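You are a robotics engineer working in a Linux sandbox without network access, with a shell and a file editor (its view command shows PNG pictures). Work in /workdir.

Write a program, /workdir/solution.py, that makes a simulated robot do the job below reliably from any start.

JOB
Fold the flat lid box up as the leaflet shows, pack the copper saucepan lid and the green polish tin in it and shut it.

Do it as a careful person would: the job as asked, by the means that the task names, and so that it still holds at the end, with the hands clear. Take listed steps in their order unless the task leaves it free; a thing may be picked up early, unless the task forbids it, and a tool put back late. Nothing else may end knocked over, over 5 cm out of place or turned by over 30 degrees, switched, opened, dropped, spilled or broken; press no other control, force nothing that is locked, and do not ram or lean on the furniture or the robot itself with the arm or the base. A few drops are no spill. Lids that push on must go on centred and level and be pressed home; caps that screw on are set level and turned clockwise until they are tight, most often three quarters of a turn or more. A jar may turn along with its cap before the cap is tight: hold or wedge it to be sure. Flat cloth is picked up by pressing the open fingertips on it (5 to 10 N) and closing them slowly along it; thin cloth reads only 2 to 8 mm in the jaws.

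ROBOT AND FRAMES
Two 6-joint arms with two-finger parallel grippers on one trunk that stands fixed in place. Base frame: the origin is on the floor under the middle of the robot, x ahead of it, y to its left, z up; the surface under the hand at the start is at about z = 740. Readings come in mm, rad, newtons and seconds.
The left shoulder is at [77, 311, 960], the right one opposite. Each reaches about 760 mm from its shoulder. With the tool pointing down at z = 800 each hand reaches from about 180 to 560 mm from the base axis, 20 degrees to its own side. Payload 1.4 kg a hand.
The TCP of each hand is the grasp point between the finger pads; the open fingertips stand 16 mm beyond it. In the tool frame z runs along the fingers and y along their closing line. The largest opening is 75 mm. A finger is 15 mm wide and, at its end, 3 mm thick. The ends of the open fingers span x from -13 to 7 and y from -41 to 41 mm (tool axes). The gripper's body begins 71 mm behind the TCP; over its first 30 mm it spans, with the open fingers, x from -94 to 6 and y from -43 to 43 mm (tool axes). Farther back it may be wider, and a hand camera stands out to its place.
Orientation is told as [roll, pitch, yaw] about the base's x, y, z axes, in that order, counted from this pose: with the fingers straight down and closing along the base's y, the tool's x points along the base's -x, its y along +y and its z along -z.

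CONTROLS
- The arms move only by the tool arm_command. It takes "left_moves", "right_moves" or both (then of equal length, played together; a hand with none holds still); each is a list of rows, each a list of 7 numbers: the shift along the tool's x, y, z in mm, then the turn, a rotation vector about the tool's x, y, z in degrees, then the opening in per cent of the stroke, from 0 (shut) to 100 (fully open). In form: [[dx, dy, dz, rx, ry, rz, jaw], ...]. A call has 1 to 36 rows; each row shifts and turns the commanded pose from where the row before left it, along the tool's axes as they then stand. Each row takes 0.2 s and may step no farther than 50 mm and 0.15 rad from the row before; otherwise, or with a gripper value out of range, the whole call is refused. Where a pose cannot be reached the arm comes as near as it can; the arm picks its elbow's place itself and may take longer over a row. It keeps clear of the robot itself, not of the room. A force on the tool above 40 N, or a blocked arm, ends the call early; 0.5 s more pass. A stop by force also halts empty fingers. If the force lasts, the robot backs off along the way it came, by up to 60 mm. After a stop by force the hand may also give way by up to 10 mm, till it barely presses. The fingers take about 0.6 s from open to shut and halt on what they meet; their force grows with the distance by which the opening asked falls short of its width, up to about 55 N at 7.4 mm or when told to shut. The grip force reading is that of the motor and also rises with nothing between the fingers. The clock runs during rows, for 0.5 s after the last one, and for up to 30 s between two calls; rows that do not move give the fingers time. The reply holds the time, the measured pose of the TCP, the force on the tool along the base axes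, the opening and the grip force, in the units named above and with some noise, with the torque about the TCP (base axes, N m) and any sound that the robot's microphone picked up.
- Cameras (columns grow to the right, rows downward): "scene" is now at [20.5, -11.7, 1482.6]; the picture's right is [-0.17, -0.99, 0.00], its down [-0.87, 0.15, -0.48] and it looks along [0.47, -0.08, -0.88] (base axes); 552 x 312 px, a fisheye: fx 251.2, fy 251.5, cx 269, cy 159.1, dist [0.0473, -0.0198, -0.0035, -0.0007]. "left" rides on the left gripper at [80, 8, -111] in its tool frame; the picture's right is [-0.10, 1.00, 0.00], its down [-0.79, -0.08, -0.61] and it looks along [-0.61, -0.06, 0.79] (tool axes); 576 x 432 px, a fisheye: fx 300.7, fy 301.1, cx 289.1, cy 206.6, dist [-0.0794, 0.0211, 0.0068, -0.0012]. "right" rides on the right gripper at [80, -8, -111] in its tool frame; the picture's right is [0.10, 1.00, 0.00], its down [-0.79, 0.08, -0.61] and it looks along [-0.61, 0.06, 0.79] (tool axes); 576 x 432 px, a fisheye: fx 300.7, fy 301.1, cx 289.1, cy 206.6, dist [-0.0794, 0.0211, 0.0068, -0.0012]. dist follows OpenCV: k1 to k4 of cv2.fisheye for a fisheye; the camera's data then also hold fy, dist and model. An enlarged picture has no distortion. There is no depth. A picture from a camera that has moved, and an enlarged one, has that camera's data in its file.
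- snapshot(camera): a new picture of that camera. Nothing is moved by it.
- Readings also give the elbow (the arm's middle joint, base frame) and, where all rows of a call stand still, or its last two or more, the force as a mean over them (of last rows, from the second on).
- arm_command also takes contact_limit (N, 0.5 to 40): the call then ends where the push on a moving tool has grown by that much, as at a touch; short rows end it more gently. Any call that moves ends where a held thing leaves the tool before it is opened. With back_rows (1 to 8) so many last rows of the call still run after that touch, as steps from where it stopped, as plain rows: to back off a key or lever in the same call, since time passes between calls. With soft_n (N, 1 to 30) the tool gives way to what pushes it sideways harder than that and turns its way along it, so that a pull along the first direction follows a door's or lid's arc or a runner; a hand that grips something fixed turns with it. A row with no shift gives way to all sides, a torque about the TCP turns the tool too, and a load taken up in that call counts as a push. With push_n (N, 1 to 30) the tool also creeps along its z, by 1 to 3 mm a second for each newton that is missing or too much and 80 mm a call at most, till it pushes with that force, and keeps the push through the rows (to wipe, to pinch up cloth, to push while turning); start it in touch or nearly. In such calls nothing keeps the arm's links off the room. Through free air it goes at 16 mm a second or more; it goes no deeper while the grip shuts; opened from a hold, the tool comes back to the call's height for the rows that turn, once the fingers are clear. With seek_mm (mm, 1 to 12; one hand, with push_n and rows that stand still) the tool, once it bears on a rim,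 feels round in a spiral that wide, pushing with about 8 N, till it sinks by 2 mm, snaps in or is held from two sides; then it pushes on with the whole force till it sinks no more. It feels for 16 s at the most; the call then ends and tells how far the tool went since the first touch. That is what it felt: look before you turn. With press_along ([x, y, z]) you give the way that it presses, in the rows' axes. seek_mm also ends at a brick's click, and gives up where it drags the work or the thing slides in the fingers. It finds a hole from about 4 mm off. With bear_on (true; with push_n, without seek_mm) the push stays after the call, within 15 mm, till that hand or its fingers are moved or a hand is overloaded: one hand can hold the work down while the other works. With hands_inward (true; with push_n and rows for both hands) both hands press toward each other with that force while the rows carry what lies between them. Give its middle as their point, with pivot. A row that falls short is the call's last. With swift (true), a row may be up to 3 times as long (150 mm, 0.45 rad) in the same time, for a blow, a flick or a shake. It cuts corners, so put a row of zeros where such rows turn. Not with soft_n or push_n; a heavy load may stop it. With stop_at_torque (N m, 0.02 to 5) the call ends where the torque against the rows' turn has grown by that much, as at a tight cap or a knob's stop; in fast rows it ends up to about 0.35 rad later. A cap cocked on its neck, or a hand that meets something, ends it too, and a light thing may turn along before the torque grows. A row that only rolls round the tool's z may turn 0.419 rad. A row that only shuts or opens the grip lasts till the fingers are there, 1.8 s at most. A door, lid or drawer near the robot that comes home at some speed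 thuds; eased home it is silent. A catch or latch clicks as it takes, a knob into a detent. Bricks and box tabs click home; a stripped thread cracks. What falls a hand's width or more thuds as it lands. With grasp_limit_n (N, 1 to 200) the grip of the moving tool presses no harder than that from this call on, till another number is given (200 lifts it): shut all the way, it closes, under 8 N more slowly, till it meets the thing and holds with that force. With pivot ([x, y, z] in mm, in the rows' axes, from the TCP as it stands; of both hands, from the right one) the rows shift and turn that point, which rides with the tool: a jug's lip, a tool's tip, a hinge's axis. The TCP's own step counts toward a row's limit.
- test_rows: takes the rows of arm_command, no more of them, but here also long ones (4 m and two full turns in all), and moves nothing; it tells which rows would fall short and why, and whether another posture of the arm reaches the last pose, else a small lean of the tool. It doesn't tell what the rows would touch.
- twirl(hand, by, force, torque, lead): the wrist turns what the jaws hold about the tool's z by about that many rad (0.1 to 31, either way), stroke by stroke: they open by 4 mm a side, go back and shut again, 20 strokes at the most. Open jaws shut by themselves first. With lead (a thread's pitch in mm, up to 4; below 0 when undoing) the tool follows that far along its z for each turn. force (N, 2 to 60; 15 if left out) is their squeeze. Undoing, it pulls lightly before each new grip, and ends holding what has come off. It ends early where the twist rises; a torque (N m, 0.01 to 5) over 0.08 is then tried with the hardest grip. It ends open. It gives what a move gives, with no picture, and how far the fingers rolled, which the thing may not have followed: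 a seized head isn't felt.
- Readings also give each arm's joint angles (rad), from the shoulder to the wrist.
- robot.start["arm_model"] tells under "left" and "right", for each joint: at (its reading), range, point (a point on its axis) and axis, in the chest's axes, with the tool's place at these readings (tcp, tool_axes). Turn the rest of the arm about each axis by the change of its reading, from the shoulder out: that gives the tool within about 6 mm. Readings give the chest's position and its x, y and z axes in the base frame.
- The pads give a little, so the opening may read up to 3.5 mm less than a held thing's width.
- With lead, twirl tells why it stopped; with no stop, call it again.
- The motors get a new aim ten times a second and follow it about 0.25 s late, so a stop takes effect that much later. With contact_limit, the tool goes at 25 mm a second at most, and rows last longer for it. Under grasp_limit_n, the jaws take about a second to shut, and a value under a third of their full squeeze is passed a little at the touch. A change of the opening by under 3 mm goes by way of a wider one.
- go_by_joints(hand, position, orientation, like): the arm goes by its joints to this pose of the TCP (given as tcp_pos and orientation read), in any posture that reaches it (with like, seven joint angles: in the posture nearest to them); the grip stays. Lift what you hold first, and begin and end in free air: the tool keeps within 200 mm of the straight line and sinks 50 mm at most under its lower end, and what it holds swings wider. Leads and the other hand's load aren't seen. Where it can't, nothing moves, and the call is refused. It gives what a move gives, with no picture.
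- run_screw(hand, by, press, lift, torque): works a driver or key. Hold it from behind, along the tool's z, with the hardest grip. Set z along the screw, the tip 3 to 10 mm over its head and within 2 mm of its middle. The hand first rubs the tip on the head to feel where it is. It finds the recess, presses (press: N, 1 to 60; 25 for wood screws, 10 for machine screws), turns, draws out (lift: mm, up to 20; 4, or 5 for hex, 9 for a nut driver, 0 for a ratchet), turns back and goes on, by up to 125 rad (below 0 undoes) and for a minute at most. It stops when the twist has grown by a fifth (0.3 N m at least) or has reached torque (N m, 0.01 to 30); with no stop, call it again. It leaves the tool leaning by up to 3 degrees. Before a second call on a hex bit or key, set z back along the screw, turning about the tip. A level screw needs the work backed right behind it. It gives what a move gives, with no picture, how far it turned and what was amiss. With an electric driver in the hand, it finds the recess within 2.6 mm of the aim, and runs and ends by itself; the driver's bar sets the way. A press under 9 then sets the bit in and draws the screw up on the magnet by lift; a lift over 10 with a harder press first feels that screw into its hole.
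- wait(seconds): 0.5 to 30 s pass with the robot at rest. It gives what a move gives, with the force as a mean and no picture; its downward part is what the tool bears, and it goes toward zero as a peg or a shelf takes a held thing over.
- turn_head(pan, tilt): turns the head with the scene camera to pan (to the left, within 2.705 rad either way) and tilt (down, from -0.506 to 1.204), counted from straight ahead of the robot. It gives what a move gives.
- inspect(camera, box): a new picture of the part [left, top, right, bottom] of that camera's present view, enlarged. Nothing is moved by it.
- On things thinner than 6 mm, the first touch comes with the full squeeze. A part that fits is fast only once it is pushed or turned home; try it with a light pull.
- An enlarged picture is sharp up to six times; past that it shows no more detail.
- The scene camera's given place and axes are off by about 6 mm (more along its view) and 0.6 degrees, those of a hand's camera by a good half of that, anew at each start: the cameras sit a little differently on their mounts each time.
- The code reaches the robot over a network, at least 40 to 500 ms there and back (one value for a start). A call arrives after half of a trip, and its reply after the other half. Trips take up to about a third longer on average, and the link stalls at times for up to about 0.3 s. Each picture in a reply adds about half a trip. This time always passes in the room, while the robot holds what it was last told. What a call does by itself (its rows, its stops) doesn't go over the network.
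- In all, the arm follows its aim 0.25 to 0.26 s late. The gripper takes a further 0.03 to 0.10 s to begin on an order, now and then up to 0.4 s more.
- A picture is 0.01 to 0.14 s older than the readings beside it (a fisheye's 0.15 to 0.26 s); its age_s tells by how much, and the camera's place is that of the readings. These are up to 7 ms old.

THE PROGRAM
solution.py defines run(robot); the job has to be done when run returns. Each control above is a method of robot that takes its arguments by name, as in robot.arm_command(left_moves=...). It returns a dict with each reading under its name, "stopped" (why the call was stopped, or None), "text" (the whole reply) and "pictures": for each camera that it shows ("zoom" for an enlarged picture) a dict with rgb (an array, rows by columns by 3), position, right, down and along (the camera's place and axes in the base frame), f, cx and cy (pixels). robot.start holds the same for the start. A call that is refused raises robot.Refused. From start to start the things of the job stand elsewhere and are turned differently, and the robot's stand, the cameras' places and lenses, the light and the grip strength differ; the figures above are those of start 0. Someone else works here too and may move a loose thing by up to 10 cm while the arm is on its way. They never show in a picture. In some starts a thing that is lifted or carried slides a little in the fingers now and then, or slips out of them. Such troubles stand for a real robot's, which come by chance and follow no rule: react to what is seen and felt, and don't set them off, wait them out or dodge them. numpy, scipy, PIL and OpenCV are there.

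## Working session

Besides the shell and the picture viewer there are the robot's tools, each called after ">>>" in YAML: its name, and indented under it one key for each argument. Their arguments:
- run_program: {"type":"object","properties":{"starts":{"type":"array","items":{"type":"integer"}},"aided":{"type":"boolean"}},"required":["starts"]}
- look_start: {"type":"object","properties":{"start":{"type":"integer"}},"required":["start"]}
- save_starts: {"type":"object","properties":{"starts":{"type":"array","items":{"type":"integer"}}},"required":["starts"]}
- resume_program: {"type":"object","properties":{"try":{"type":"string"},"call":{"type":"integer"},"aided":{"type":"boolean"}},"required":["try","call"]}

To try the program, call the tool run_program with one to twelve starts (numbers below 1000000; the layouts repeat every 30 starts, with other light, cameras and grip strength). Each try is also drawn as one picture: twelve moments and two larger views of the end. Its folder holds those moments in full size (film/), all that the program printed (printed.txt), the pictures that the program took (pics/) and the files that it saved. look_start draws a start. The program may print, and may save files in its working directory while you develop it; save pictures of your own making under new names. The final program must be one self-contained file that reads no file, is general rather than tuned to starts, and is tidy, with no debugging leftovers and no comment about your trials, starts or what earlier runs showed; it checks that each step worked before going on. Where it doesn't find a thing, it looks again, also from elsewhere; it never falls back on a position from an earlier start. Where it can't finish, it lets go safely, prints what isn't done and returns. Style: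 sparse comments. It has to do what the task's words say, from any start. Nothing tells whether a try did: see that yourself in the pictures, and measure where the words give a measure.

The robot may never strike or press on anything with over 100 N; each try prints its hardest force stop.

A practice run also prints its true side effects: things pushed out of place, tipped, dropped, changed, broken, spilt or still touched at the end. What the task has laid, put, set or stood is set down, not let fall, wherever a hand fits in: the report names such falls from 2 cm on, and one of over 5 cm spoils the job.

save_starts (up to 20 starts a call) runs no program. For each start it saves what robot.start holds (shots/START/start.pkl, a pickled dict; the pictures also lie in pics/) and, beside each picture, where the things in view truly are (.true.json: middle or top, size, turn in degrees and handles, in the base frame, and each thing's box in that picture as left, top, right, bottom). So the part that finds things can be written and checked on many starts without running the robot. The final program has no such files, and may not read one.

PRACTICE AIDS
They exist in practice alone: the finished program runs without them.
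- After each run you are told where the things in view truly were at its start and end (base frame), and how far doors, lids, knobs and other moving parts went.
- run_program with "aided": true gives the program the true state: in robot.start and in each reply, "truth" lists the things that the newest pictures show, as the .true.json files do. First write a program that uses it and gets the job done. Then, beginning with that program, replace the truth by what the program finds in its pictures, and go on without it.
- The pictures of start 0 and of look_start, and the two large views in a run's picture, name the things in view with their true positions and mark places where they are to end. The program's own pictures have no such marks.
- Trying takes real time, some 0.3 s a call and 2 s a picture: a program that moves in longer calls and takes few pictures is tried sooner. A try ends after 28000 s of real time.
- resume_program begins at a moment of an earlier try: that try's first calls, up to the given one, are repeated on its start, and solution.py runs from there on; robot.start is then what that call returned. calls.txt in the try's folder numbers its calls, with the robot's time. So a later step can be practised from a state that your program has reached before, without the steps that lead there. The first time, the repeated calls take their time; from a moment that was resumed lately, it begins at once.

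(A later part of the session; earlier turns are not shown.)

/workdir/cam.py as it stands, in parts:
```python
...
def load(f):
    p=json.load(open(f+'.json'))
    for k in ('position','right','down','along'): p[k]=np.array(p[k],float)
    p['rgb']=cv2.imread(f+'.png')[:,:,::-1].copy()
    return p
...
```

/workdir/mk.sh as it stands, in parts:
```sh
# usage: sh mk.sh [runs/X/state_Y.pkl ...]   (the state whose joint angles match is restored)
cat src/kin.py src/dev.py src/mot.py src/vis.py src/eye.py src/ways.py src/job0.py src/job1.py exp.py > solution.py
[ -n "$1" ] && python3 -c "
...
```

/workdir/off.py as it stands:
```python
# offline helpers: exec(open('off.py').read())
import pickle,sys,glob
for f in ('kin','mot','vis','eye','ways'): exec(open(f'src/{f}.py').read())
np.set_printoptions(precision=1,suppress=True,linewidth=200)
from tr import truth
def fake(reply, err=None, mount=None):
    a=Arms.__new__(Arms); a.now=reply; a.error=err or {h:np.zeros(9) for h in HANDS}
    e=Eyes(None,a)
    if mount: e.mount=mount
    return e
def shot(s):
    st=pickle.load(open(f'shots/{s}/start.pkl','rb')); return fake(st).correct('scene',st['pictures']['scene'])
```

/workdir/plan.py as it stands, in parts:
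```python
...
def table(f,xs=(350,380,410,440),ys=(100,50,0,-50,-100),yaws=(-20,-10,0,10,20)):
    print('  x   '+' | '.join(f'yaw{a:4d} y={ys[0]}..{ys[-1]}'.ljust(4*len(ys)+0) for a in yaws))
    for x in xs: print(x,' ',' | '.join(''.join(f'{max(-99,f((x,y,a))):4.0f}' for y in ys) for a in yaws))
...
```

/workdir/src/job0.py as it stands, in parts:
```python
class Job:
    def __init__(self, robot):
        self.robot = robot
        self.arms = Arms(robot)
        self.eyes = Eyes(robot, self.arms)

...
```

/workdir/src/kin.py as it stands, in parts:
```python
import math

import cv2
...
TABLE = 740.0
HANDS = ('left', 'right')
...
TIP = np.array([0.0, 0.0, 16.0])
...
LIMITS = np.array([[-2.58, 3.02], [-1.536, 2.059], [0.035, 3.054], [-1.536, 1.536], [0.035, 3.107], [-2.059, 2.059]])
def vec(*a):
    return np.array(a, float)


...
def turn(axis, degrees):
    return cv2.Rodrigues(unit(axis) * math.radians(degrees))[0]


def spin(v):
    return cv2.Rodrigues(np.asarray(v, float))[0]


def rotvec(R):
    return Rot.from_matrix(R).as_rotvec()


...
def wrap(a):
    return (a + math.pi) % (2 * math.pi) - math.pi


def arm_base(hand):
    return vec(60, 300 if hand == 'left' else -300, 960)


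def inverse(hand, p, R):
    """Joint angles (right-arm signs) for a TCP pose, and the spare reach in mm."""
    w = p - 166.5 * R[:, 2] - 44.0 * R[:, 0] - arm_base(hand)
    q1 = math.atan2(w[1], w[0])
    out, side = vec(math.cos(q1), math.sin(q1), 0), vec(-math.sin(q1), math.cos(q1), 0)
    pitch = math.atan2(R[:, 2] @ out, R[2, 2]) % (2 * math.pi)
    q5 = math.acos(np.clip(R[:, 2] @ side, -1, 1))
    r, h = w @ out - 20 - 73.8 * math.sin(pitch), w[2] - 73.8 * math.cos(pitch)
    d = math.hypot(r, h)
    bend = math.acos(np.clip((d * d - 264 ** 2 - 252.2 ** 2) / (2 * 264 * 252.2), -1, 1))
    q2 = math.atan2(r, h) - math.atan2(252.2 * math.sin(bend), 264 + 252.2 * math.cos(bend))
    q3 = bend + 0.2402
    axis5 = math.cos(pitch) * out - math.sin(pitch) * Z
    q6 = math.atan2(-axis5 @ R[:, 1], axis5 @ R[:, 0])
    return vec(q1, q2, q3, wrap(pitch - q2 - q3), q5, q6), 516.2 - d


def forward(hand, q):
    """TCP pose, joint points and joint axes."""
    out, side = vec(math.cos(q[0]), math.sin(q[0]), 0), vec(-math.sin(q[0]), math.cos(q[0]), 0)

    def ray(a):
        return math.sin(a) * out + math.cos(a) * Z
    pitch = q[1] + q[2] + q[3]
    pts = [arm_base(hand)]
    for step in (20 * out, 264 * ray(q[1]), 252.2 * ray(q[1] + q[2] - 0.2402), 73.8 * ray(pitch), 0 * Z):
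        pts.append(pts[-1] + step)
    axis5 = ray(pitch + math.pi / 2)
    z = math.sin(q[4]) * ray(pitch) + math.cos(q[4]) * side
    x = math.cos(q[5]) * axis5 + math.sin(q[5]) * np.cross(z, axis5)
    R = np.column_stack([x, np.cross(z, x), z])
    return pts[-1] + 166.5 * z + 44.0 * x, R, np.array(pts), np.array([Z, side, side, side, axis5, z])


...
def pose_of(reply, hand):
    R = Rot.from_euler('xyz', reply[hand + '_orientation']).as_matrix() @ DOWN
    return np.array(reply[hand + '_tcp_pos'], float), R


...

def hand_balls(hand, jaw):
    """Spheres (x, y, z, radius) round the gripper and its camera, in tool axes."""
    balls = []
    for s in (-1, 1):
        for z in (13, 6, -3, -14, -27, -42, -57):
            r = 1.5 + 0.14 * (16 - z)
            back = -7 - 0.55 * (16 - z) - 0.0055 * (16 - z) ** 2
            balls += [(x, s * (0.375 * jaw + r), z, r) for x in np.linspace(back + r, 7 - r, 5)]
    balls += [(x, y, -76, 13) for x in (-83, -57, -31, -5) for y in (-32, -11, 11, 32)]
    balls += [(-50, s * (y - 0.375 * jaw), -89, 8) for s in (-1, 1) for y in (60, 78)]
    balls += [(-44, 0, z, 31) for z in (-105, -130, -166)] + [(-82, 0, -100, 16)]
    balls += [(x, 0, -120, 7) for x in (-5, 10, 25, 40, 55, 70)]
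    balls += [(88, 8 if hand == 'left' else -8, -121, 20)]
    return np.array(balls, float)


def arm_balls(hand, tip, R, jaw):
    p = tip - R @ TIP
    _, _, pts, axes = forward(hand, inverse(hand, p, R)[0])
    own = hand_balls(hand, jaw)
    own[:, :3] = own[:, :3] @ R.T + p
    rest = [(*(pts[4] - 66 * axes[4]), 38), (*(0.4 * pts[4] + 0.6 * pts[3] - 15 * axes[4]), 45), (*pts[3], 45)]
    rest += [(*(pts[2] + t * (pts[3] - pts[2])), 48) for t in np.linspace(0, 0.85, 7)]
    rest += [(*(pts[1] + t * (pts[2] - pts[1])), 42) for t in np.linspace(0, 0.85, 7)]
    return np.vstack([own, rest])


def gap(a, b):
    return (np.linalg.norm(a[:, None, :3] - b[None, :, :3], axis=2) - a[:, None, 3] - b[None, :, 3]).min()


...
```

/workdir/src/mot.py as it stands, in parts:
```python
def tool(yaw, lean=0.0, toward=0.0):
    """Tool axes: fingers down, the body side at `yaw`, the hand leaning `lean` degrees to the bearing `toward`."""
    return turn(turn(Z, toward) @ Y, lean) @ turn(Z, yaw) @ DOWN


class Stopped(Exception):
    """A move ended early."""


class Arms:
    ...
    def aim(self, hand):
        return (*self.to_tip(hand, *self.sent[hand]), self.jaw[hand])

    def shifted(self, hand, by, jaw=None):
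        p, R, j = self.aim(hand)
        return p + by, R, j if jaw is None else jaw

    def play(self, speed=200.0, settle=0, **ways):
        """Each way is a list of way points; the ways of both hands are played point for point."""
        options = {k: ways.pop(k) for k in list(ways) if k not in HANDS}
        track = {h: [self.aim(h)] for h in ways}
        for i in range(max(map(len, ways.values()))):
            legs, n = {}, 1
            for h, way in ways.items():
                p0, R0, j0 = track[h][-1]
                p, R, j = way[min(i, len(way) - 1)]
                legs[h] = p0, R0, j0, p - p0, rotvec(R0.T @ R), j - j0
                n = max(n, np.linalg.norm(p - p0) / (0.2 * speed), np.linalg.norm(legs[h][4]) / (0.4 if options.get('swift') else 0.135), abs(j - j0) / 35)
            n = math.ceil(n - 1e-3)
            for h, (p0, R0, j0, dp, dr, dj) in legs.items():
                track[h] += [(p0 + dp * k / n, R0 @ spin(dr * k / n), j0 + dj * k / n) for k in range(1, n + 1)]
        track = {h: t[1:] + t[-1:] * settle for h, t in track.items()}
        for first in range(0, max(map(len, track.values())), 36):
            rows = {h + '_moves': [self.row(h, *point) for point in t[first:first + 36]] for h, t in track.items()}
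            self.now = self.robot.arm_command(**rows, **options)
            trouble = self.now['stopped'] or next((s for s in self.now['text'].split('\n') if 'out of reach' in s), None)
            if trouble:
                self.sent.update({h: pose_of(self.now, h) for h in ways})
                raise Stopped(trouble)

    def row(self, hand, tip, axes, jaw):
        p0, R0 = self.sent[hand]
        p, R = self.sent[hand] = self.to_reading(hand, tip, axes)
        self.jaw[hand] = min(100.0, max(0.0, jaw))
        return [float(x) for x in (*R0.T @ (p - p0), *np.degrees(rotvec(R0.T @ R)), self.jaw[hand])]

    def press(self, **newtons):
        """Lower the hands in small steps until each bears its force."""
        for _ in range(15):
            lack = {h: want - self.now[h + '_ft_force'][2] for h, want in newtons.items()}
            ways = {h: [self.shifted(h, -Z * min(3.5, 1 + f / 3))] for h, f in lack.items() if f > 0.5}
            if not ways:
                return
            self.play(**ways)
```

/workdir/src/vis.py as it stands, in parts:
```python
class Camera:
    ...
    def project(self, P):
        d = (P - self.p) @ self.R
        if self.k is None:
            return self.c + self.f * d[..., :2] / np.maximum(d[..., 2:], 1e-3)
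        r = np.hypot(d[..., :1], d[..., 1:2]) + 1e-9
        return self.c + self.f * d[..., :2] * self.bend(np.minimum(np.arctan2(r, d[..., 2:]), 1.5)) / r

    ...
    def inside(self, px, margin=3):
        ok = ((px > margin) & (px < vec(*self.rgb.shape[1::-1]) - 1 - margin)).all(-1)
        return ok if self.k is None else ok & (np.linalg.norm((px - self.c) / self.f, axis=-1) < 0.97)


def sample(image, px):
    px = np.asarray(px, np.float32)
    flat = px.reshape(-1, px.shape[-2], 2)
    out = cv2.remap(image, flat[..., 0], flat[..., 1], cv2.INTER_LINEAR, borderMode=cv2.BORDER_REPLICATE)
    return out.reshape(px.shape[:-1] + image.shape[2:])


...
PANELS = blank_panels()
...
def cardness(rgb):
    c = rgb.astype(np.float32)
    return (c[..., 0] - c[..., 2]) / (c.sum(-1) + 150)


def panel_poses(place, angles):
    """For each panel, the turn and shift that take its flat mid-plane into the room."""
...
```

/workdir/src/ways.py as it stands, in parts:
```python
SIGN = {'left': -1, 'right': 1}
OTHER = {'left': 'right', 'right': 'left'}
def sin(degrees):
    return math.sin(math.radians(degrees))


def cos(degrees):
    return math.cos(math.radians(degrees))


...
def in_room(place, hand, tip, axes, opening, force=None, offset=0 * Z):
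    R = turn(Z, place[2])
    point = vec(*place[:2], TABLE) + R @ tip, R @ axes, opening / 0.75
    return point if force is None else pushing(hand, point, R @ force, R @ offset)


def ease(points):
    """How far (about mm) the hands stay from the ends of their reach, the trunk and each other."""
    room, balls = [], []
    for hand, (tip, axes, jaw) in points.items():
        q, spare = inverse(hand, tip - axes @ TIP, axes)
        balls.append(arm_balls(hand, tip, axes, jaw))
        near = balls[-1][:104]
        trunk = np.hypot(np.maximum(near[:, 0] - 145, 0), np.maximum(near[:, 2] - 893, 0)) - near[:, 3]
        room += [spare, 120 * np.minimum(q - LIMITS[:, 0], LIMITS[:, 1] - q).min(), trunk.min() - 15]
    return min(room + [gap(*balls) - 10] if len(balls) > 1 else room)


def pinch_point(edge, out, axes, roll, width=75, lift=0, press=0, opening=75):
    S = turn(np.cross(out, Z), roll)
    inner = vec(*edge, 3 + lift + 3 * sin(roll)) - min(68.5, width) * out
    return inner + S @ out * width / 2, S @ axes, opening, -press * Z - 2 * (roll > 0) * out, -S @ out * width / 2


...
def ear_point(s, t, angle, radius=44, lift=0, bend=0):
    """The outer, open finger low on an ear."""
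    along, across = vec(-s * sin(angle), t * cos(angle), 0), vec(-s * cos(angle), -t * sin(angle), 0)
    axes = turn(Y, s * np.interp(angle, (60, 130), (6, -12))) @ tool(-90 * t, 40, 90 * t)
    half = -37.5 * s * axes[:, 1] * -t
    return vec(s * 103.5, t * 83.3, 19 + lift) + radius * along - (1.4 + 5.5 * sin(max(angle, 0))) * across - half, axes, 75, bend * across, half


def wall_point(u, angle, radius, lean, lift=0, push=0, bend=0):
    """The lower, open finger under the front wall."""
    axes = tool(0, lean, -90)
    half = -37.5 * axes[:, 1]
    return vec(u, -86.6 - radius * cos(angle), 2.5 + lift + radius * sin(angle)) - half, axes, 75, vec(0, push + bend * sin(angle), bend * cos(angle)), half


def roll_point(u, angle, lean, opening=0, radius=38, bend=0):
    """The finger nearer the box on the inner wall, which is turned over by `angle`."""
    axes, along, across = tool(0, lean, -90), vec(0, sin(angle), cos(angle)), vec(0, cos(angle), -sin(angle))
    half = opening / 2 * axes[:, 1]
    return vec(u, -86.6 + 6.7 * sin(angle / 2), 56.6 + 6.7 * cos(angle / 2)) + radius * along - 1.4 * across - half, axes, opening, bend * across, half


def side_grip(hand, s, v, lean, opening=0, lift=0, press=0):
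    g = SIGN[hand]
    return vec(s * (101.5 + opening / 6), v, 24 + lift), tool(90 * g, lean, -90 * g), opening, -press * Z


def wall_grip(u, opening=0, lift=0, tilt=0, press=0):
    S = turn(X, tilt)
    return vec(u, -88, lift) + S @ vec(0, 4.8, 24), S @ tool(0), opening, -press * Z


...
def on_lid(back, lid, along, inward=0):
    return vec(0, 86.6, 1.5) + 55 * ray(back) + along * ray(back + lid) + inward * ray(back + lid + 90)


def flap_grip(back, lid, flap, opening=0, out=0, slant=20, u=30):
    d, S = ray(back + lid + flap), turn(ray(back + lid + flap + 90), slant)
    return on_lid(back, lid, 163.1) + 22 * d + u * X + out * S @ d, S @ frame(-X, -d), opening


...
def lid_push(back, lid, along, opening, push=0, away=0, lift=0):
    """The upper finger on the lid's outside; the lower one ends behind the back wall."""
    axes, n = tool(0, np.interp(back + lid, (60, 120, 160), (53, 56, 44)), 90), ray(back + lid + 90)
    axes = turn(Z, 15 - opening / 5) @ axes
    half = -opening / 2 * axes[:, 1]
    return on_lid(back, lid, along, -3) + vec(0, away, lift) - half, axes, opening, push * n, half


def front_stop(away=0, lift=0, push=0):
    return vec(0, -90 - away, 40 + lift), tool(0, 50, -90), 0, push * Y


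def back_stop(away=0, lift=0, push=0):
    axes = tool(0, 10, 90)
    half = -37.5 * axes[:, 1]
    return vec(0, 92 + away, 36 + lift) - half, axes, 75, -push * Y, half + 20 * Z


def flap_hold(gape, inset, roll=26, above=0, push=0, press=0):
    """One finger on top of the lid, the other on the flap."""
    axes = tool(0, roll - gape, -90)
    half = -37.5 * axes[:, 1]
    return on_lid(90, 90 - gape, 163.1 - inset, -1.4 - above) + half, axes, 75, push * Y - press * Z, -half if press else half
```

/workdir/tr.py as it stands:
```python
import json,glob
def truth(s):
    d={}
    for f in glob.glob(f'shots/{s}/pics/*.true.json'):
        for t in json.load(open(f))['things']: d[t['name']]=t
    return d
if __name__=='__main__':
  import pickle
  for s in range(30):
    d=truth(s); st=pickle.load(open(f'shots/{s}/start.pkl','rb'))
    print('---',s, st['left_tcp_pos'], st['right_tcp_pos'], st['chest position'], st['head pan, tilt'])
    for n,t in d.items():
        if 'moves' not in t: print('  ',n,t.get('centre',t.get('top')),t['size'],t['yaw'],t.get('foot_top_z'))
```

```bash
cd /workdir; sed -n '/def raise_lid/,/def fold_wing/p' runs/042_start21/solution.py; grep -n -A9 'MARK carried' runs/042_start21/out.txt | cut -c1-190; cut -c1-150 runs/049_start21/out.txt | head -14; python3 -c "
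import cv2,numpy as np
a=cv2.imread('shots/21/pics/000_left.png')[100:200,255:360]; b=cv2.imread('shots/5/pics/000_right.png')
import json
t=[t for t in json.load(open('shots/5/pics/000_right.true.json'))['things'] if 'tin' in t['name']][0]['box']; cx,cy=(t[0]+t[2])//2,(t[1]+t[3])//2
b=b[cy-30:cy+30,cx-30:cx+30]
c=cv2.imread('shots/9/pics/000_left.png'); t=[t for t in json.load(open('shots/9/pics/000_left.true.json'))['things'] if 'sauce' in t['name']][0]['box']; cx,cy=(t[0]+t[2])//2,(t[1]+t[3])//2
cv2.imwrite('pics/a.png',np.hstack([cv2.resize(i,(330,330),interpolation=cv2.INTER_CUBIC) for i in (a,b,c[cy-40:cy+40,cx-40:cx+40])]))" && echo ok
```

```text
    def raise_lid(self):
        self.go(left=[flap_grip(20, 0, 12, 75, 75)])
        self.go(right=[wall_grip(0, 0, 4, 0), wall_grip(0, 0, 4, 17)], settle=3)
        self.true_lid(); say(self.robot.angles(), self.robot.truth['flat lid box lid flap']['centre'])
        self.go(speed=100, left=[flap_grip(22, 0, 0, 75, 0)])
        self.go(right=[wall_grip(0, 0, 4, 0), wall_grip(0), wall_grip(0, press=10)])
        self.go(left=[flap_grip(22, 0, 0)], settle=2)
        self.go(left=[flap_grip(b, l, 0) for b, l in ((28, 10), (36, 20), (46, 28), (56, 36), (62, 42))], settle=15)
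        self.true_lid(); say(self.robot.angles())
        self.go(left=[flap_grip(b, l, 0) for b, l in ((56, 36), (46, 28), (34, 20))])
        self.go(left=[flap_grip(34, 20, 0, 75), flap_grip(34, 20, 0, 75, 50)])

    def fold_wing(self, s):
14:== MARK carried call 178 time 325.0 | 410,-16,0 y10 t0 S-=89 S+=89 FE+=90 BE-=90 BE+=97 FW=90 WT=87 IW=94
15-179  l at [ 5.1 371.4 125.6] o74.6 g0 err [1 -1 0] F [-2 -4 2]  |
16-180  r at [ 2.9 -88.1 26.9] o8.6 g55 err [-0 -4 -1] F [5 1 -2]  | 407,-21,24 t15 BW=-2
17-| 407,-21,24 y10 t15 S-=89 S+=89 FE+=90 BE-=90 BE+=97 FW=90 WT=87 IW=94 BW=-2 [353.0, 294.0, 837.0]
18-182  l at [34.7 313.9 92.6] o74.6 g0 err [2 -2 1] F [-3 -2 4]  |
19-183  r at [ 2.5 -84.8 24.4] o8.6 g55 err [0 2 8] F [0 -0 11]  | 407,-13,1 t0 LID=7
20-184  l at [33.5 306.1 92.1] o2.2 g55 err [2 -2 1] F [0 1 1]  | 407,-13,2 t1 LID=11 FL=-2
21-185  l at [35.9 61.6 231.5] o2.2 g55 err [4 -6 2] F [1 -1 3] gap16 | 407,-14,0 t0 BW=63 LID=42
22-| 407,-14,0 y10 t0 S-=89 S+=89 FE+=90 BE-=90 BE+=97 FW=90 WT=87 IW=94 BW=63 LID=42 FL=-2
23-187  l at [35.7 238.3 183.9] o2.2 g55 err [5 -2 2] F [1 -1 1]  | 408,-13,1 t1 LID=18
221  r at [ 1.3 -84 26.7] o8.6 g55 err [1 -1 -0] F [6 -1 -2]  | 418,-54,1 y27 t0 S-=89 S+=89 FE-=90 BE-=90 BE+=97 FW=90 WT=87 IW=94 BW=20 LID=54 W-=88
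222  r at [ 1.6 -85.5 23.9] o8.6 g55 err [-2 3 10] F [5 3 17]  | 403,-14,0 y-11
225  l at [-37.3 207.3 261.5] o75.0 g0 err [1 0 2] F [3 -1 3]  |
226  l at [10.4 186.5 200.6] o75.0 g0 err [0 -3 3] F [-3 1 1]  | W+=90
227  l at [11.2 186.7 200.6] o2.0 g56 err [1 -3 3] F [-4 -0 0]  |
228  l at [ 7.9 250.3 99.5] o2.0 g55 err [3 -2 1] F [0 -2 3]  | 404,-13,0 y-12 LID=34 FL=138
229  l at [-46.1 193.4 259.7] o30.0 g0 err [2 -1 2] F [4 -1 2]  | BE-=90 BW=7 LID=47 FL=78
230  r at [ 0.7 -85.4 94.6] o49.6 g0 err [0 -1 1] F [2 2 -3]  | WT=86
== MARK flap call 231 time 422.2 | 404,-13,0 y-12 t0 S-=89 S+=89 FE-=90 BE-=90 BE+=97 FW=90 WT=86 IW=94 BW=7 LID=47 W-=88 W+=90
| 404,-13,0 y-12 t0 S-=89 S+=89 FE-=90 BE-=90 BE+=97 FW=90 WT=86 IW=94 BW=7 LID=47 W-=88 W+=90
   ! 233 stops so far: 1, the hardest at 40 N | stopped in row 13 (left hand): the force on the tool passed its limit at 40 N (the readings are from a
<run_path>.Stopped: stopped in row 13 (left hand): the force on the tool passed its limit at 40 N (the readings are from after the stop); the commande
 [240, 986, 928, 756, 310]
233 crash l at [ 1.8 223.9 11.5] o19.9 g0 err [0 0 0] F [-0 -1 1] r at [ 1.9 -119.9 49.1] o0.0 g38 err [0 0 0] F [2 1 -5]  | W+=90
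ok
```

View /workdir/pics/a.png

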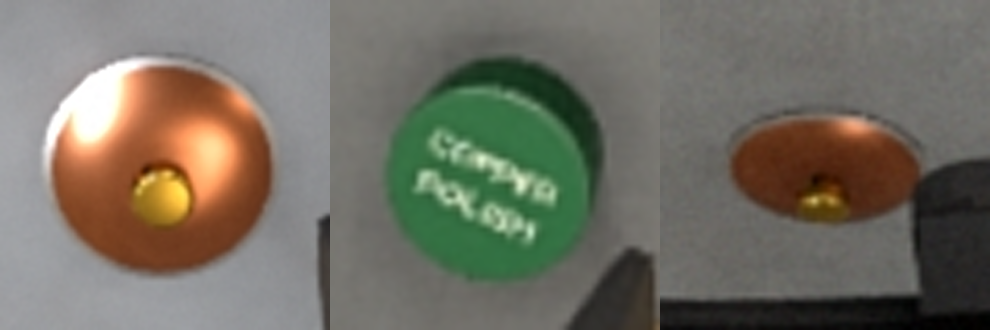

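```bash
cd /workdir && mkdir -p old && cp -r src old/src7 && rm src/mot0.py src/job0.py src/job1.py && python3 - <<'EOF'
import re
s=open('src/kin.py').read()
s=s.replace("import math\n","import functools\nimport math\nimport re\n")
a=s.index("def inverse("); b=s.index("def forward(")
s=s[:a]+'''def inverse(hand, p, R):
    """Joint angles (right-arm signs) for one or many TCP poses, and the spare reach in mm."""
    x, y, z = R.T
    w = (p - arm_base(hand)).T - 166.5 * z - 44.0 * x
    q1 = np.arctan2(w[1], w[0])
    c, s = np.cos(q1), np.sin(q1)
    pitch = np.arctan2(c * z[0] + s * z[1], z[2]) % (2 * math.pi)
    q5 = np.arctan2(np.hypot(c * z[0] + s * z[1], z[2]), c * z[1] - s * z[0])
    r, h = np.hypot(w[0], w[1]) - 20 - 73.8 * np.sin(pitch), w[2] - 73.8 * np.cos(pitch)
    d = np.hypot(r, h)
    bend = np.arccos(np.minimum((d * d - 264 ** 2 - 252.2 ** 2) / (2 * 264 * 252.2), 1))
    q2 = np.arctan2(r, h) - np.arctan2(252.2 * np.sin(bend), 264 + 252.2 * np.cos(bend))
    q3 = bend + 0.2402
    on_x, on_y = (np.cos(pitch) * (c * a[0] + s * a[1]) - np.sin(pitch) * a[2] for a in (x, y))
    return np.array([q1, q2, q3, wrap(pitch - q2 - q3), q5, np.arctan2(-on_y, on_x)]).T, 516.2 - d


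def leeway(hand, tip, axes):
    """How far (about mm) a pose is from the ends of the arm's reach and of its joints."""
    q, spare = inverse(hand, tip - axes @ TIP, axes)
    return np.minimum(spare, 120 * np.minimum(q - LIMITS[:, 0], LIMITS[:, 1] - q).min(-1))


'''+s[b:]
s=s.replace("def hand_balls(","@functools.cache\ndef hand_balls(").replace("own = hand_balls(hand, jaw)\n","own = hand_balls(hand, round(jaw)).copy()\n")
s=s.replace("np.minimum((d * d - 264 ** 2 - 252.2 ** 2) / (2 * 264 * 252.2), 1)","np.clip((d * d - 264 ** 2 - 252.2 ** 2) / (2 * 264 * 252.2), -1, 1)")
open('src/kin.py','w').write(s)

s=open('src/mot.py').read()
a=s.index("    def play("); b=s.index("    def row(")
s=s[:a]+'''    def steps(self, ways, speed):
        track = {h: [self.aim(h)] for h in ways}
        for i in range(max(map(len, ways.values()))):
            legs, n = {}, 1
            for h, way in ways.items():
                p0, R0, j0 = track[h][-1]
                p, R, j = way[min(i, len(way) - 1)]
                legs[h] = p0, R0, j0, p - p0, rotvec(R0.T @ R), j - j0
                n = max(n, np.linalg.norm(p - p0) / (0.2 * speed), np.linalg.norm(legs[h][4]) / 0.135, abs(j - j0) / 35)
            n = math.ceil(n - 1e-3)
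            for h, (p0, R0, j0, dp, dr, dj) in legs.items():
                track[h] += [(p0 + dp * k / n, R0 @ spin(dr * k / n), j0 + dj * k / n) for k in range(1, n + 1)]
        return {h: t[1:] for h, t in track.items()}

    def play(self, speed=200.0, settle=0, **options):
        """`left` and `right` are lists of way points, played point for point."""
        ways = {h: options.pop(h) for h in HANDS if h in options}
        track = {h: t + t[-1:] * settle for h, t in self.steps(ways, speed).items()}
        for _ in range(20):
            before = {h: self.aim(h) for h in HANDS}
            rows = {h + '_moves': [self.row(h, *point) for point in t[:36]] for h, t in track.items()}
            try:
                self.now = self.robot.arm_command(**rows, **options)
            except self.robot.Refused as why:
                for h in HANDS:
                    self.row(h, *before[h])
                raise Stopped(str(why))
            self.clicked |= 'click' in self.now['text']
            trouble = self.now['stopped'] or next((s for s in self.now['text'].split('\\n') if 'out of reach' in s), None)
            if trouble:
                self.sent = {h: pose_of(self.now, h) for h in HANDS}
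                # Card that springs off a finger counts as a lost load: go on from that row.
                row = re.search(r'row (\\d+).*left the tool', trouble)
                if not row:
                    raise Stopped(trouble)
                track = self.steps({h: track[h][int(row[1]) - 1:] if h in track else [before[h]] for h in HANDS}, speed)
            else:
                track = {h: t[36:] for h, t in track.items() if t[36:]}
            if not track:
                return
        raise Stopped('the move keeps stopping')

    def travel(self, **points):
        """Go through free air with the joints turning evenly, never under the straight line."""
        ways = {}
        for h, (tip, axes, jaw) in points.items():
            tip0, axes0, jaw0 = self.aim(h)
            q0, q1 = (inverse(h, p - R @ TIP, R)[0] for p, R in ((tip0, axes0), (tip, axes)))
            ways[h] = []
            for k in np.linspace(0, 1, 2 + int(abs(q1 - q0).max() / 0.35))[1:-1]:
                p, R, _, _ = forward(h, q0 + k * (q1 - q0))
                p = p + R @ TIP
                ways[h].append((vec(*p[:2], max(p[2], tip0[2] + k * (tip[2] - tip0[2]))), R, jaw0 + k * (jaw - jaw0)))
            ways[h].append((tip, axes, jaw))
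        self.play(speed=240, **ways)

'''+s[b:]
s=s.replace("        self.robot = robot\n","        self.robot = robot\n        self.clicked = False\n")
a=s.index("    def press(")
s=s[:a]+'''    def press(self, hand, newtons):
        """Lower a hand in small steps until it bears that force; tells how far it was lowered."""
        sunk = 0
        while sunk < 12 and newtons - self.now[hand + '_ft_force'][2] > 0.5:
            step = min(3.5, 1 + (newtons - self.now[hand + '_ft_force'][2]) / 3)
            self.play(**{hand: [self.shifted(hand, -Z * step)]})
            sunk += step
        return sunk
'''
s=s.replace('''class Stopped(Exception):
    """A move ended early."""
''','''class Missed(Exception):
    """A step did not go as it should."""


class Stopped(Missed):
    """A move ended early."""
''')
open('src/mot.py','w').write(s)

s=open('src/ways.py').read()
a=s.index("def ease("); b=s.index("def pinch_point(")
s=s[:a]+s[b:]
open('src/ways.py','w').write(s)
EOF
cat > src/ops.py <<'EOF'


class Hands:
    """Plays way points that are given in the frame of the box."""

    def __init__(self, job):
        self.job, self.arms = job, job.arms

    def point(self, hand, point):
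        return in_room(self.job.place, hand, *point)

    def reach(self, **points):
        self.arms.travel(**{h: self.point(h, p) for h, p in points.items()})

    def look(self):
        self.job.look_again()

    def go(self, **ways):
        self.arms.play(**{k: [self.point(k, p) for p in way] if k in HANDS else way for k, way in ways.items()})

    def trim(self, hand, point, times=1, settle=0):
        """Make up for what the soft arm has given way."""
        for _ in range(times):
            miss = self.point(hand, point[:3])[0] - self.arms.tip(hand)[0]
            self.arms.play(speed=50, settle=settle, **{hand: [self.arms.shifted(hand, np.clip(miss, (-10, -10, -4), 10))]})

    def press(self, hand, newtons):
        return self.arms.press(hand, newtons)

    def grips(self, hand, least, most):
        opening = self.arms.now[hand + '_opening']
        if not least <= opening <= most:
            raise Missed(f'the {hand} hand holds {opening} mm')
        return opening

    def clicked(self):
        return self.arms.clicked


class Rehearsal:
    """Stands in for Hands and only notes where they would go."""

    def __init__(self, operation):
        self.script = [{}]
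        operation(self)
        del self.script[0]

    def reach(self, **points):
        self.script.append({**self.script[-1], **points})

    def look(self):
        pass

    def go(self, **ways):
        ways = {h: ways[h] for h in HANDS if h in ways}
        for i in range(max(map(len, ways.values()))):
            self.reach(**{h: way[min(i, len(way) - 1)] for h, way in ways.items()})

    def trim(self, hand, point, times=1, settle=0):
        self.reach(**{hand: point})

    def press(self, hand, newtons):
        return 0

    def grips(self, hand, least, most):
        return (least + most) / 2

    def clicked(self):
        return False


def pin(m, hand, u, v, axes, newtons=15):
    m.go(**{hand: [pin_point(u, v, axes, w) for w in (90, 17, 8, 3, 0)] + [pin_point(u, v, axes, 0, newtons * k) for k in (0.3, 0.6, 0.9)]})
    m.press(hand, newtons)


def unpin(m, hand, u, v, axes):
    m.go(**{hand: [pin_point(u, v, axes, w) for w in (3, 100)]})


def prise(m, s, hand):
    """Pinch a flat side's edge against a fingertip that presses the base down, and roll it up off the table."""
    g = SIGN[hand]
    point = functools.partial(pinch_point, (157 * s, -45 * g), s * X, tool(90 * g, 4, -90 * g))
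    m.reach(**{hand: point(-3, lift=80)})
    m.look()
    m.go(**{hand: [point(-3, lift=w) for w in (20, 10)]})
    for roll in (14, 18):
        m.go(**{hand: [point(-3, lift=w) for w in (5, 5, 1)] + [point(-3, press=n) for n in (5, 10, 15)]})
        sunk = m.press(hand, 19)
        m.go(settle=3, grasp_limit_n=13, **{hand: [point(-3, 70, -sunk, 15, 48)]})
        width = m.grips(hand, 45, 75)
        m.go(settle=8, **{hand: [point(r, width, -sunk, 15, 48) for r in np.linspace(0, roll, 8)]})
        m.go(**{hand: [point(roll, width, -sunk, 12), point(0, lift=2), point(-3, lift=5)]})
    m.go(grasp_limit_n=200, **{hand: [point(-3, lift=80)]})


def fold_side(m, s, hand, flat):
    g, other = SIGN[hand], OTHER[hand]
    point = functools.partial(stroke_point, s, -55 * g, tool(90 * g, 12, -90 * g))
    holder = -20 * s, 65 * g, tool(-80 * g, 25, 90 * g)
    if flat:
        prise(m, s, hand)
    m.reach(**{hand: point(0, radius=64, lift=80)})
    m.look()
    m.reach(**{other: pin_point(*holder, 90)})
    pin(m, other, *holder, 17)
    m.go(**{hand: [point(0, radius=64, lift=w) for w in (20, 8, 3, 1)] + [point(0), point(0, push=5)]})
    m.go(**{hand: [point(a, push=5.5, bend=a / 10) for a in (4, 8, 14, 20, 28, 35)]
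            + [point(50, 60, 54, push=3, bend=3.5), point(70, 40, 50, bend=4), point(90, 22, 46, bend=4.5)]})
    m.go(**{hand: [point(a, 22, 43, 1.5, bend=a / 22) for a in (105, 120, 135)]})
    m.trim(hand, point(140, 22, 42, 1.5), 2, 8)
    m.go(**{hand: [point(90, 22, 48), point(65, 22, 62), point(65, 22, 62, 45)]})
    unpin(m, other, *holder)


def fold_ears(m, t, sides):
    hand = 'left' if t > 0 else 'right'
    holder = 0, -50 * t, tool(90 * t, 30, -90 * t)
    m.reach(**{hand: ear_point(sides[0], t, -28, 50, 70)})
    m.look()
    m.reach(**{OTHER[hand]: pin_point(*holder, 90)})
    pin(m, OTHER[hand], *holder)
    for s in sides:
        point = functools.partial(ear_point, s, t)
        m.go(speed=120, **{hand: [point(-28, 50, 70), point(-28, 50)] + [point(a, bend=a / 70) for a in (0, 25, 50, 75, 100, 115, 125)]})
        m.trim(hand, point(135), 2, 7)
        m.go(**{hand: [point(100), point(60), point(60, lift=70)]})
    unpin(m, OTHER[hand], *holder)


def take_side(m, hand, s):
    grip = functools.partial(side_grip, hand, s)
    m.reach(**{hand: grip(50, 70)})
    m.look()
    m.go(settle=2, **{hand: [grip(50), grip(50), grip(0)]})
    m.grips(hand, 1, 5)
    return grip


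def leave_side(m, hand, s):
    m.go(**{hand: [side_grip(hand, s, *how) for how in ((0,), (50,), (50,), (50, 70))]})


def raise_front(m):
    """Lift the blank by a side, slide a finger under its front end and wipe the front wall up."""
    grip = take_side(m, 'left', -1)
    m.reach(right=wall_point(0, 132, 50, 60))
    m.go(speed=100, left=[grip(0, 30)], right=[wall_point(0, 132, 50, w) for w in (12, 6, 3)])
    m.trim('right', wall_point(0, 132, 50, 2))
    m.grips('left', 1, 5)
    m.go(speed=60, right=[wall_point(0, 104, 50, 2, 1)])
    m.go(speed=40, left=[grip(0, 3), grip(0, 0, 6), grip(0, 0, 12)])
    m.go(speed=80, right=[wall_point(a, r, lean, 0, 0, b) for a, r, lean, b in ((10, 102, 50, 0.5), (20, 100, 50, 1), (30, 92, 50, 1.5), (40, 70, 48, 2.5), (48, 50, 44, 3.5))])
    m.go(speed=80, right=[wall_point(a, 47, lean, 0, 0, b) for a, lean, b in ((60, 38, 4), (75, 30, 4.5), (90, 25, 5))])
    m.trim('right', wall_point(90, 47, 25), 2, 5)
    m.go(right=[wall_point(65, 55, 25), wall_point(45, 70, 35), wall_point(50, 135, 35)])
    leave_side(m, 'left', -1)


def roll_front(m):
    """Push the inner wall over the ears and pinch it against the front wall."""
    grip = take_side(m, 'left', -1)
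    m.go(left=[grip(0, 0, 6), grip(0, 0, 12)])
    m.reach(right=(vec(20, -205, 120), tool(0, 35, -90), 0))
    m.go(right=[(vec(20, -195, 65), tool(0, 35, -90), 0)])
    m.go(speed=80, right=[(vec(20, -150, 68), tool(0, 35, -90), 0), (vec(20, -120, 85), tool(0, 30, -90), 0), roll_point(0, 25, 0, 32, 2)])
    m.go(speed=80, right=[roll_point(a, 25 - a / 8, 0, 34, 2 + a / 35) for a in (25, 50, 75)])
    m.trim('right', roll_point(75, 15, 0, 34))
    m.go(speed=50, right=[roll_point(75, 15 * (1 - k), 75 * k, 34, 4) for k in (0.2, 0.4, 0.6, 0.8, 1)])
    m.go(speed=50, right=[roll_point(a, 0, 75, 36, 4.5) for a in (90, 105, 120)])
    m.trim('right', roll_point(125, 0, 75, 38))
    leave_side(m, 'left', -1)
    for opening, w in ((55, 30), (35, 24), (20, 22), (15, 20)):
        m.go(speed=30, right=[(vec(20, -88 + opening / 2, w), tool(0), opening)])
    seat_tabs(m, 20)


def seat_tabs(m, u):
    """Pinch the double wall low down, so that its tabs stand over their slots, and work them in."""
    m.go(grasp_limit_n=15, settle=6, right=[(vec(u, -83, 18), tool(0), 0)])
    m.go(speed=30, settle=3, right=[(vec(u, -83, 17), tool(0), 0, -n * Z) for n in (10, 18, 25)])
    m.go(speed=30, settle=3, right=[(vec(u, -83 - 0.35 * r, 17 - r / 4), tool(0, r, 90), 0, -20 * Z) for r in (3, 6, 9, 12, 15)])
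    m.go(grasp_limit_n=200, right=[(vec(u, -85, 16), tool(0, 8, 90), 30), (vec(u, -83, 22), tool(0), 50), (vec(u, -83, 95), tool(0), 50)])


def lock_front(m, again):
    axes = tool(90, 10, -90)
    if again:
        m.reach(right=wall_grip(50, 70))
        m.look()
        m.go(right=[wall_grip(50, -6)])
        seat_tabs(m, 0)
    m.reach(right=(vec(0, -81, 100), axes, 0))
    m.look()
    m.go(right=[(vec(0, -81, w), axes, 0) for w in (75, 66, 61)] + [(vec(0, -81, 58), axes, 0, -n * Z) for n in (2, 6)])
    m.go(speed=30, settle=5, right=[(vec(0, -81, 57), axes, 0, -n * Z) for n in (12, 18, 22)])
    m.go(right=[(vec(0, -81, w), axes, 0) for w in (62, 100)])


def take_wall(m, press=12):
    m.reach(right=wall_grip(50, 70))
    m.look()
    m.go(settle=2, right=[wall_grip(50), wall_grip(50), wall_grip()])
    m.grips('right', 6, 12)
    if press:
        m.go(right=[wall_grip(press=press / 2), wall_grip(press=press)])
    return wall_grip


def leave_wall(m):
    m.go(right=[wall_grip(), wall_grip(50), wall_grip(50), wall_grip(50, 70)])


def crease_back_ears(m, sides):
    """Bend the back ears so far that they stay out of the back wall's way."""
    take_wall(m)
    m.reach(left=ear_point(sides[0], 1, 45, lift=70))
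    for s in sides:
        point = functools.partial(ear_point, s, 1)
        m.go(speed=120, left=[point(45, lift=70), point(45)] + [point(a, bend=a / 70) for a in (75, 100, 120, 140, 155)])
        m.trim('left', point(165), 2, 7)
        m.go(left=[point(135), point(100), point(70), point(70, lift=70)])
    leave_wall(m)


def raise_lid(m, back, lid):
    """Take the flap, tipping the box if it lies low, and crease the back wall and then the lid."""
    low = on_lid(back, lid, 185)[2] < 75
    take_wall(m, 0)
    if low:
        tilt = 17 - 0.72 * back - 0.55 * lid
        m.reach(left=flap_grip(20, 0, 12, 75, 75))
        m.go(settle=3, right=[wall_grip(0, 4), wall_grip(0, 4, tilt=tilt)])
        back, lid = 17, 7
    else:
        m.reach(left=flap_grip(back, lid, 0, 75, 60))
    m.go(speed=100, left=[flap_grip(back, lid, 0, 75)])
    m.go(right=[wall_grip(0, 4 * low), wall_grip(), wall_grip(press=12)])
    m.go(settle=2, left=[flap_grip(back, lid, 0)])
    m.grips('left', 1, 5)
    m.go(settle=15, left=[flap_grip(b, l, 0) for b, l in ((36, 20), (46, 28), (56, 36), (66, 40))])
    m.go(settle=15, left=[flap_grip(b, l, 0) for b, l in ((54, 54), (42, 68), (30, 82))])
    m.go(left=[flap_grip(b, l, 0) for b, l in ((28, 70), (26, 58), (24, 48))])
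    m.go(left=[flap_grip(24, 48, 0, 75), flap_grip(24, 48, 0, 75, 40), flap_grip(18, 30, 0, 75, 60)])
    leave_wall(m)


def fold_wing(m, s, back, lid, angle):
    point = functools.partial(wing_grip, back, lid, s)
    take_wall(m)
    m.reach(left=behind(point(angle, 75, 100)))
    m.go(left=[point(angle, 75, 100), point(angle, 75)])
    m.go(settle=2, left=[point(angle)])
    m.grips('left', 1, 5)
    m.go(settle=18, left=[point(a) for a in range(20, 161, 20) if a > angle])
    m.go(left=[point(a) for a in (140, 120, 100, 88)] + [point(88, 20), point(88, 20), point(88, 20, 100), behind(point(88, 20, 110))])
    leave_wall(m)


def fold_flap(m, back, lid, angle):
    point = functools.partial(flap_grip, slant=37, u=10)
    start, end = vec(back, lid, angle), vec(0, 35, 137)
    take_wall(m)
    m.reach(left=behind(point(back, lid, 0, 75, 80)))
    m.go(left=[point(back, lid, 0, 75, 80), point(*start, 75, 50), point(*start, 75)])
    m.go(settle=2, left=[point(*start)])
    m.grips('left', 1, 5)
    m.go(settle=15, left=[point(*(start + (end - start) * k)) for k in (0.2, 0.4, 0.6, 0.8, 1)])
    m.go(left=[point(4, 42, 105), point(7, 50, 77), point(7, 50, 77, 30), point(7, 50, 77, 30, 55), point(10, 60, 20, 30, 90)])
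    leave_wall(m)


def close_lid(m, back, lid):
    """Push the lid over until its wings are between the sides and hold it ajar."""
    m.reach(left=lid_push(back, lid, 12, 0, 0, 130, 110), right=front_stop(30, 60))
    m.look()
    m.go(right=[front_stop(30)], left=[lid_push(back, lid, 12, 0, 0, 50, 15)])
    m.go(speed=90, right=[front_stop(2)], left=[lid_push(back, lid, 12, 0, 0, 30), lid_push(back, lid, 12, 0)])
    m.go(speed=70, left=[lid_push(max(back, 30), 50, 12, 10, 2), lid_push(max(back, 55), 52, 12, 25, 3.5)], right=[front_stop(push=n) for n in (1.5, 3)])
    m.go(speed=50, left=[lid_push(78, 53, 16, 42, 4.5), lid_push(88, 56, 28, 55, 5)], right=[front_stop(push=4)])
    m.go(speed=50, left=[lid_push(88, 60, 45, 70, 4), lid_push(88, 64, 52, 75, 3)], right=[front_stop(push=2)], settle=5)
    m.go(right=[front_stop(40), front_stop(70, 70), flap_hold(23, 35, 29, above=40)])
    m.look()
    m.go(speed=80, right=[flap_hold(23, 35, 29)])
    m.go(speed=120, left=[lid_push(90, 62, 25, 75, 0, 7, 14), back_stop(12, 45)])
    tuck_flap(m)


def tuck_flap(m):
    """With one finger on the lid, push the flap in behind the front wall with the other, and press the lid home."""
    m.go(speed=120, left=[back_stop(12), back_stop(4)])
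    m.go(speed=50, right=[flap_hold(23, 58, 29), flap_hold(23, 70, 29, push=2)], left=[back_stop(4), back_stop(4, push=1)])
    m.go(speed=50, right=[flap_hold(23, 80, 29, push=4)], left=[back_stop(4, push=3)], settle=2)
    m.go(speed=40, right=[flap_hold(17, 80, 29, push=4)])
    m.go(speed=40, right=[flap_hold(12, 80, 25, push=4)])
    m.go(speed=40, right=[flap_hold(12, 70, 21), flap_hold(11, 50, 18)], left=[back_stop(4)])
    m.go(speed=40, right=[flap_hold(8, 35, 8), flap_hold(2, 30, -5)], left=[back_stop(6)])
    m.go(speed=40, right=[flap_hold(0, 30, -8, press=7)], settle=15)
    m.go(speed=60, right=[flap_hold(0, 30, -8, 10), flap_hold(0, 30, -8, 80)], left=[back_stop(10), back_stop(20, 80)])
EOF
python3 - <<'EOF'
s=open('/workdir/src/ways.py').read()
s=s.replace("def pinch_point(","def behind(point):\n    return point[0] + vec(0, 100, -10), *point[1:]\n\n\ndef pin_point(u, v, axes, lift=0, press=0):\n    return vec(u, v, 3 + lift), axes, 0, -press * Z\n\n\ndef pinch_point(")
s=s.replace("(6, -12)","(6, -7)")
s=s.replace("def wall_point(u, ","def wall_point(").replace("return vec(u, -86.6 - radius","return vec(20, -86.6 - radius")
s=s.replace("def roll_point(u, ","def roll_point(").replace("return vec(u, -86.6 + 6.7","return vec(20, -86.6 + 6.7")
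s=s.replace("def side_grip(hand, s, v, lean, ","def side_grip(hand, s, ").replace("opening / 6), v, 24 + lift), tool(90 * g, lean, -90 * g)","opening / 6), -30 * g, 24 + lift), tool(90 * g, 32, -90 * g)")
s=s.replace("def wall_grip(u, opening=0, lift=0, tilt=0, press=0):","def wall_grip(opening=0, lift=0, press=0, tilt=0):").replace("return vec(u, -88, lift)","return vec(0, -88, lift)")
open('/workdir/src/ways.py','w').write(s)
EOF
cat > src/room.py <<'EOF'


GRID = np.stack(np.meshgrid(np.arange(150, 1000, 4.0), np.arange(-750, 800, 4.0), TABLE, indexing='ij'), -1)[:, :, 0]
PLACES = np.stack(np.meshgrid(np.arange(310, 540, 10.0), np.arange(-160, 161, 16.0), np.arange(-36, 41, 4.0)), -1).reshape(-1, 3)
PLENTY = 18


class Room:
    """The table's front edge and the foot of the leaflet, and where between them the box is best worked on."""

    def __init__(self, cam):
        x, y, px = GRID[..., 0], GRID[..., 1], cam.project(GRID)
        rgb = sample(cam.rgb, px).astype(np.float32)
        seen = cam.inside(px) & (sample(cam.hidden, px) == 0)
        bare = seen & (cardness(rgb) < 0.08) & (abs(y) < 480)
        self.grey = np.median(rgb[bare & (x > 380) & (x < 750)], 0)
        light = np.log(rgb.mean(2) + 5)
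        rise = np.ma.median(np.ma.array(light[4:] - light[:-4], mask=~(bare[4:] & bare[:-4])), 1).filled(0)
        self.edge = x[rise[:70].argmax() + 3, 0]
        white = np.uint8(seen & (rgb[..., 2] > 1.25 * self.grey[2]) & (x > 450) & (x < 880) & (abs(y) < 560))
        count, labels, stats, _ = cv2.connectedComponentsWithStats(cv2.morphologyEx(white, cv2.MORPH_CLOSE, np.ones((5, 5))))
        leaflet = np.zeros_like(white)
        if count > 1:
            cv2.fillConvexPoly(leaflet, cv2.convexHull(cv2.findNonZero(np.uint8(labels == 1 + stats[1:, 4].argmax()))), 1)
        self.free = 4 * (cv2.distanceTransform(1 - leaflet, cv2.DIST_L2, 5) - cv2.distanceTransform(leaflet, cv2.DIST_L2, 5))

    def off_leaflet(self, points):
        return sample(self.free, (points[:, :2] - GRID[0, 0, :2])[:, ::-1] / 4)

    def ease(self, place, step):
        """How far (about mm) the hands stay from the ends of their reach, the trunk, the leaflet and each other."""
        room, balls = [], []
        for hand, point in step.items():
            tip, axes, jaw = in_room(place, hand, *point)
            balls.append(arm_balls(hand, tip, axes, jaw))
            near = balls[-1][:104]
            trunk = np.hypot(np.maximum(near[:, 0] - 145, 0), np.maximum(near[:, 2] - 893, 0))
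            room += [leeway(hand, tip, axes), (trunk - near[:, 3]).min() - 15, (self.off_leaflet(near) + 0.15 * (near[:, 2] - TABLE) - near[:, 3]).min()]
        return min(room + [3 * (gap(*balls) - 10)] if len(balls) > 1 else room)

    def reachable(self, places, script):
        """A quick upper bound of the ease at many places; what is pressed on has to lie on the table."""
        R = Rot.from_euler('z', places[:, 2:], degrees=True).as_matrix()
        origin, bound = places * vec(1, 1, 0) + TABLE * Z, np.full(len(places), float(PLENTY))
        for hand, (tip, axes, opening, *force) in {id(p): (h, p) for step in script for h, p in step.items()}.values():
            bound = np.minimum(bound, leeway(hand, origin + R @ tip, R @ axes))
            if force and force[0][2] < -3:
                bound = np.minimum(bound, (origin + R @ tip)[:, 0] - abs((R @ axes)[:, 0, 1]) * opening / 2 - self.edge + 3)
        return bound

    def best(self, places, costs, script, outline, floor=-np.inf):
        """(score, ease, place) of the best of these places, or None if none scores over `floor`."""
        bound, found, script = self.reachable(places, script), None, list(script)
        for i in np.argsort(costs - bound):
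            if bound[i] - costs[i] <= floor:
                break
            card = outline @ turn(Z, places[i, 2]).T + places[i] * vec(1, 1, 0)
            ease = min(bound[i], self.off_leaflet(card).min() - 5, card[:, 0].mean() - self.edge - 30)
            for k, step in enumerate(script):
                if ease - costs[i] <= floor:
                    script.insert(0, script.pop(max(k - 1, 0)))
                    break
                ease = min(ease, self.ease(places[i], step))
            if ease - costs[i] > floor:
                floor, found = ease - costs[i] + 0.5, (ease - costs[i], ease, places[i])
        return found
EOF
sed -i "s/('kin','mot','vis','eye','ways')/('kin','mot','vis','eye','ways','ops','room')/" off.py
cat >> src/vis.py <<'EOF'


def corners(place, angles):
    return np.array([R @ vec(*p, 0) + t for name, (R, t) in panel_poses(place, angles).items() for p in PANELS[name][3]])
EOF
cat > f2.py <<'EOF'
exec(open('off.py').read())
import time
from functools import partial as P
S={'side+':77,'side-':77}; Ea={**S,**{f'{a} ear{b}':75 for a in('front','back') for b in '+-'}}; Fr={**Ea,'front':90,'top':90,'inner':90}; Li={**Fr,'back':22,'lid':50}; Wi={**Li,'wing+':90,'wing-':90}
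OPS=[(f'side{s}{h[0]}',P(fold_side,s=s,hand=h,flat=True),{}) for s in (1,-1) for h in HANDS]+[('earsF',P(fold_ears,t=-1,sides=(1,-1)),S),('earsB',P(fold_ears,t=1,sides=(1,-1)),S),('raise',raise_front,Ea),('roll',roll_front,Ea),('lock',P(lock_front,again=True),Fr),('crease',P(crease_back_ears,sides=(1,-1)),Fr),('lid',P(raise_lid,back=0,lid=0),Fr),('wing+',P(fold_wing,s=1,back=22,lid=50,angle=0),Li),('wing-',P(fold_wing,s=-1,back=22,lid=50,angle=0),Li),('flap',P(fold_flap,back=20,lid=50,angle=0),Wi),('close',P(close_lid,back=10,lid=50),{**Wi,'back':7})]
for s in map(int,sys.argv[1:]):
    room=Room(shot(s)); print('start',s,room.edge)
    for n,op,ang in OPS:
        t=time.time(); sc=Rehearsal(op).script
        d=PLACES-vec(410,0,0); r=room.best(PLACES,0.02*np.hypot(d[:,0],d[:,1])+0.08*abs(d[:,2]),sc,corners(vec(0,0,0),ang),-30)
        if not r: print(n,None); continue
        e=[room.ease(r[2],st) for st in sc]
        print(n,len(sc),round(r[1]),r[2],'worst',int(np.argmin(e)),round(min(e)),'t',round(time.time()-t,1))
EOF
python3 f2.py 6 20
```

```text
start 6 194.0
side1l 74 18 [350.  32.   0.] worst 0 25 t 0.4
side1r 74 18 [350. -32.   0.] worst 0 25 t 0.4
side-1l 74 18 [400.   0.   8.] worst 8 35 t 1.0
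side-1r 74 18 [400.   0.   8.] worst 8 38 t 1.1
earsF 38 18 [400.   0.   8.] worst 0 31 t 0.7
earsB 38 18 [370. -16.   4.] worst 11 19 t 0.8
raise 29 18 [400.   0.   8.] worst 12 42 t 0.5
roll 44 18 [400.   0.   8.] worst 40 38 t 0.7
lock 25 18 [400.   0.   8.] worst 13 51 t 0.2
crease 35 18 [400.   0.   8.] worst 14 50 t 0.6
lid None
wing+ 30 18 [400.   0.  28.] worst 8 21 t 0.2
wing- 30 18 [440. -80.  20.] worst 8 20 t 0.4
flap 25 18 [410.   0.  -8.] worst 15 21 t 0.1
close 30 18 [400.   0.   0.] worst 29 20 t 0.2
start 20 334.0
side1l 74 18 [390. 112.   0.] worst 65 20 t 0.5
side1r 74 18 [380. -64.  -4.] worst 0 19 t 0.6
side-1l 74 18 [510.   0.  -4.] worst 73 22 t 0.4
side-1r 74 18 [510.   0.   4.] worst 73 22 t 0.4
earsF 38 18 [410.   0.   0.] worst 0 59 t 0.2
earsB 38 18 [410.   0.   0.] worst 0 59 t 0.2
raise 29 18 [460.   0.   0.] worst 20 46 t 0.2
roll 44 18 [450. -32.  -4.] worst 40 23 t 0.3
lock 25 18 [410.   0.   0.] worst 13 52 t 0.1
crease 35 18 [410.   0.   0.] worst 14 51 t 0.2
lid None
wing+ 30 18 [410.   0.  28.] worst 17 21 t 0.2
wing- 30 18 [440. -80.  20.] worst 8 20 t 0.4
flap 25 18 [410.   0.  -8.] worst 15 21 t 0.1
close 30 18 [400.   0.   0.] worst 29 20 t 0.2
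```

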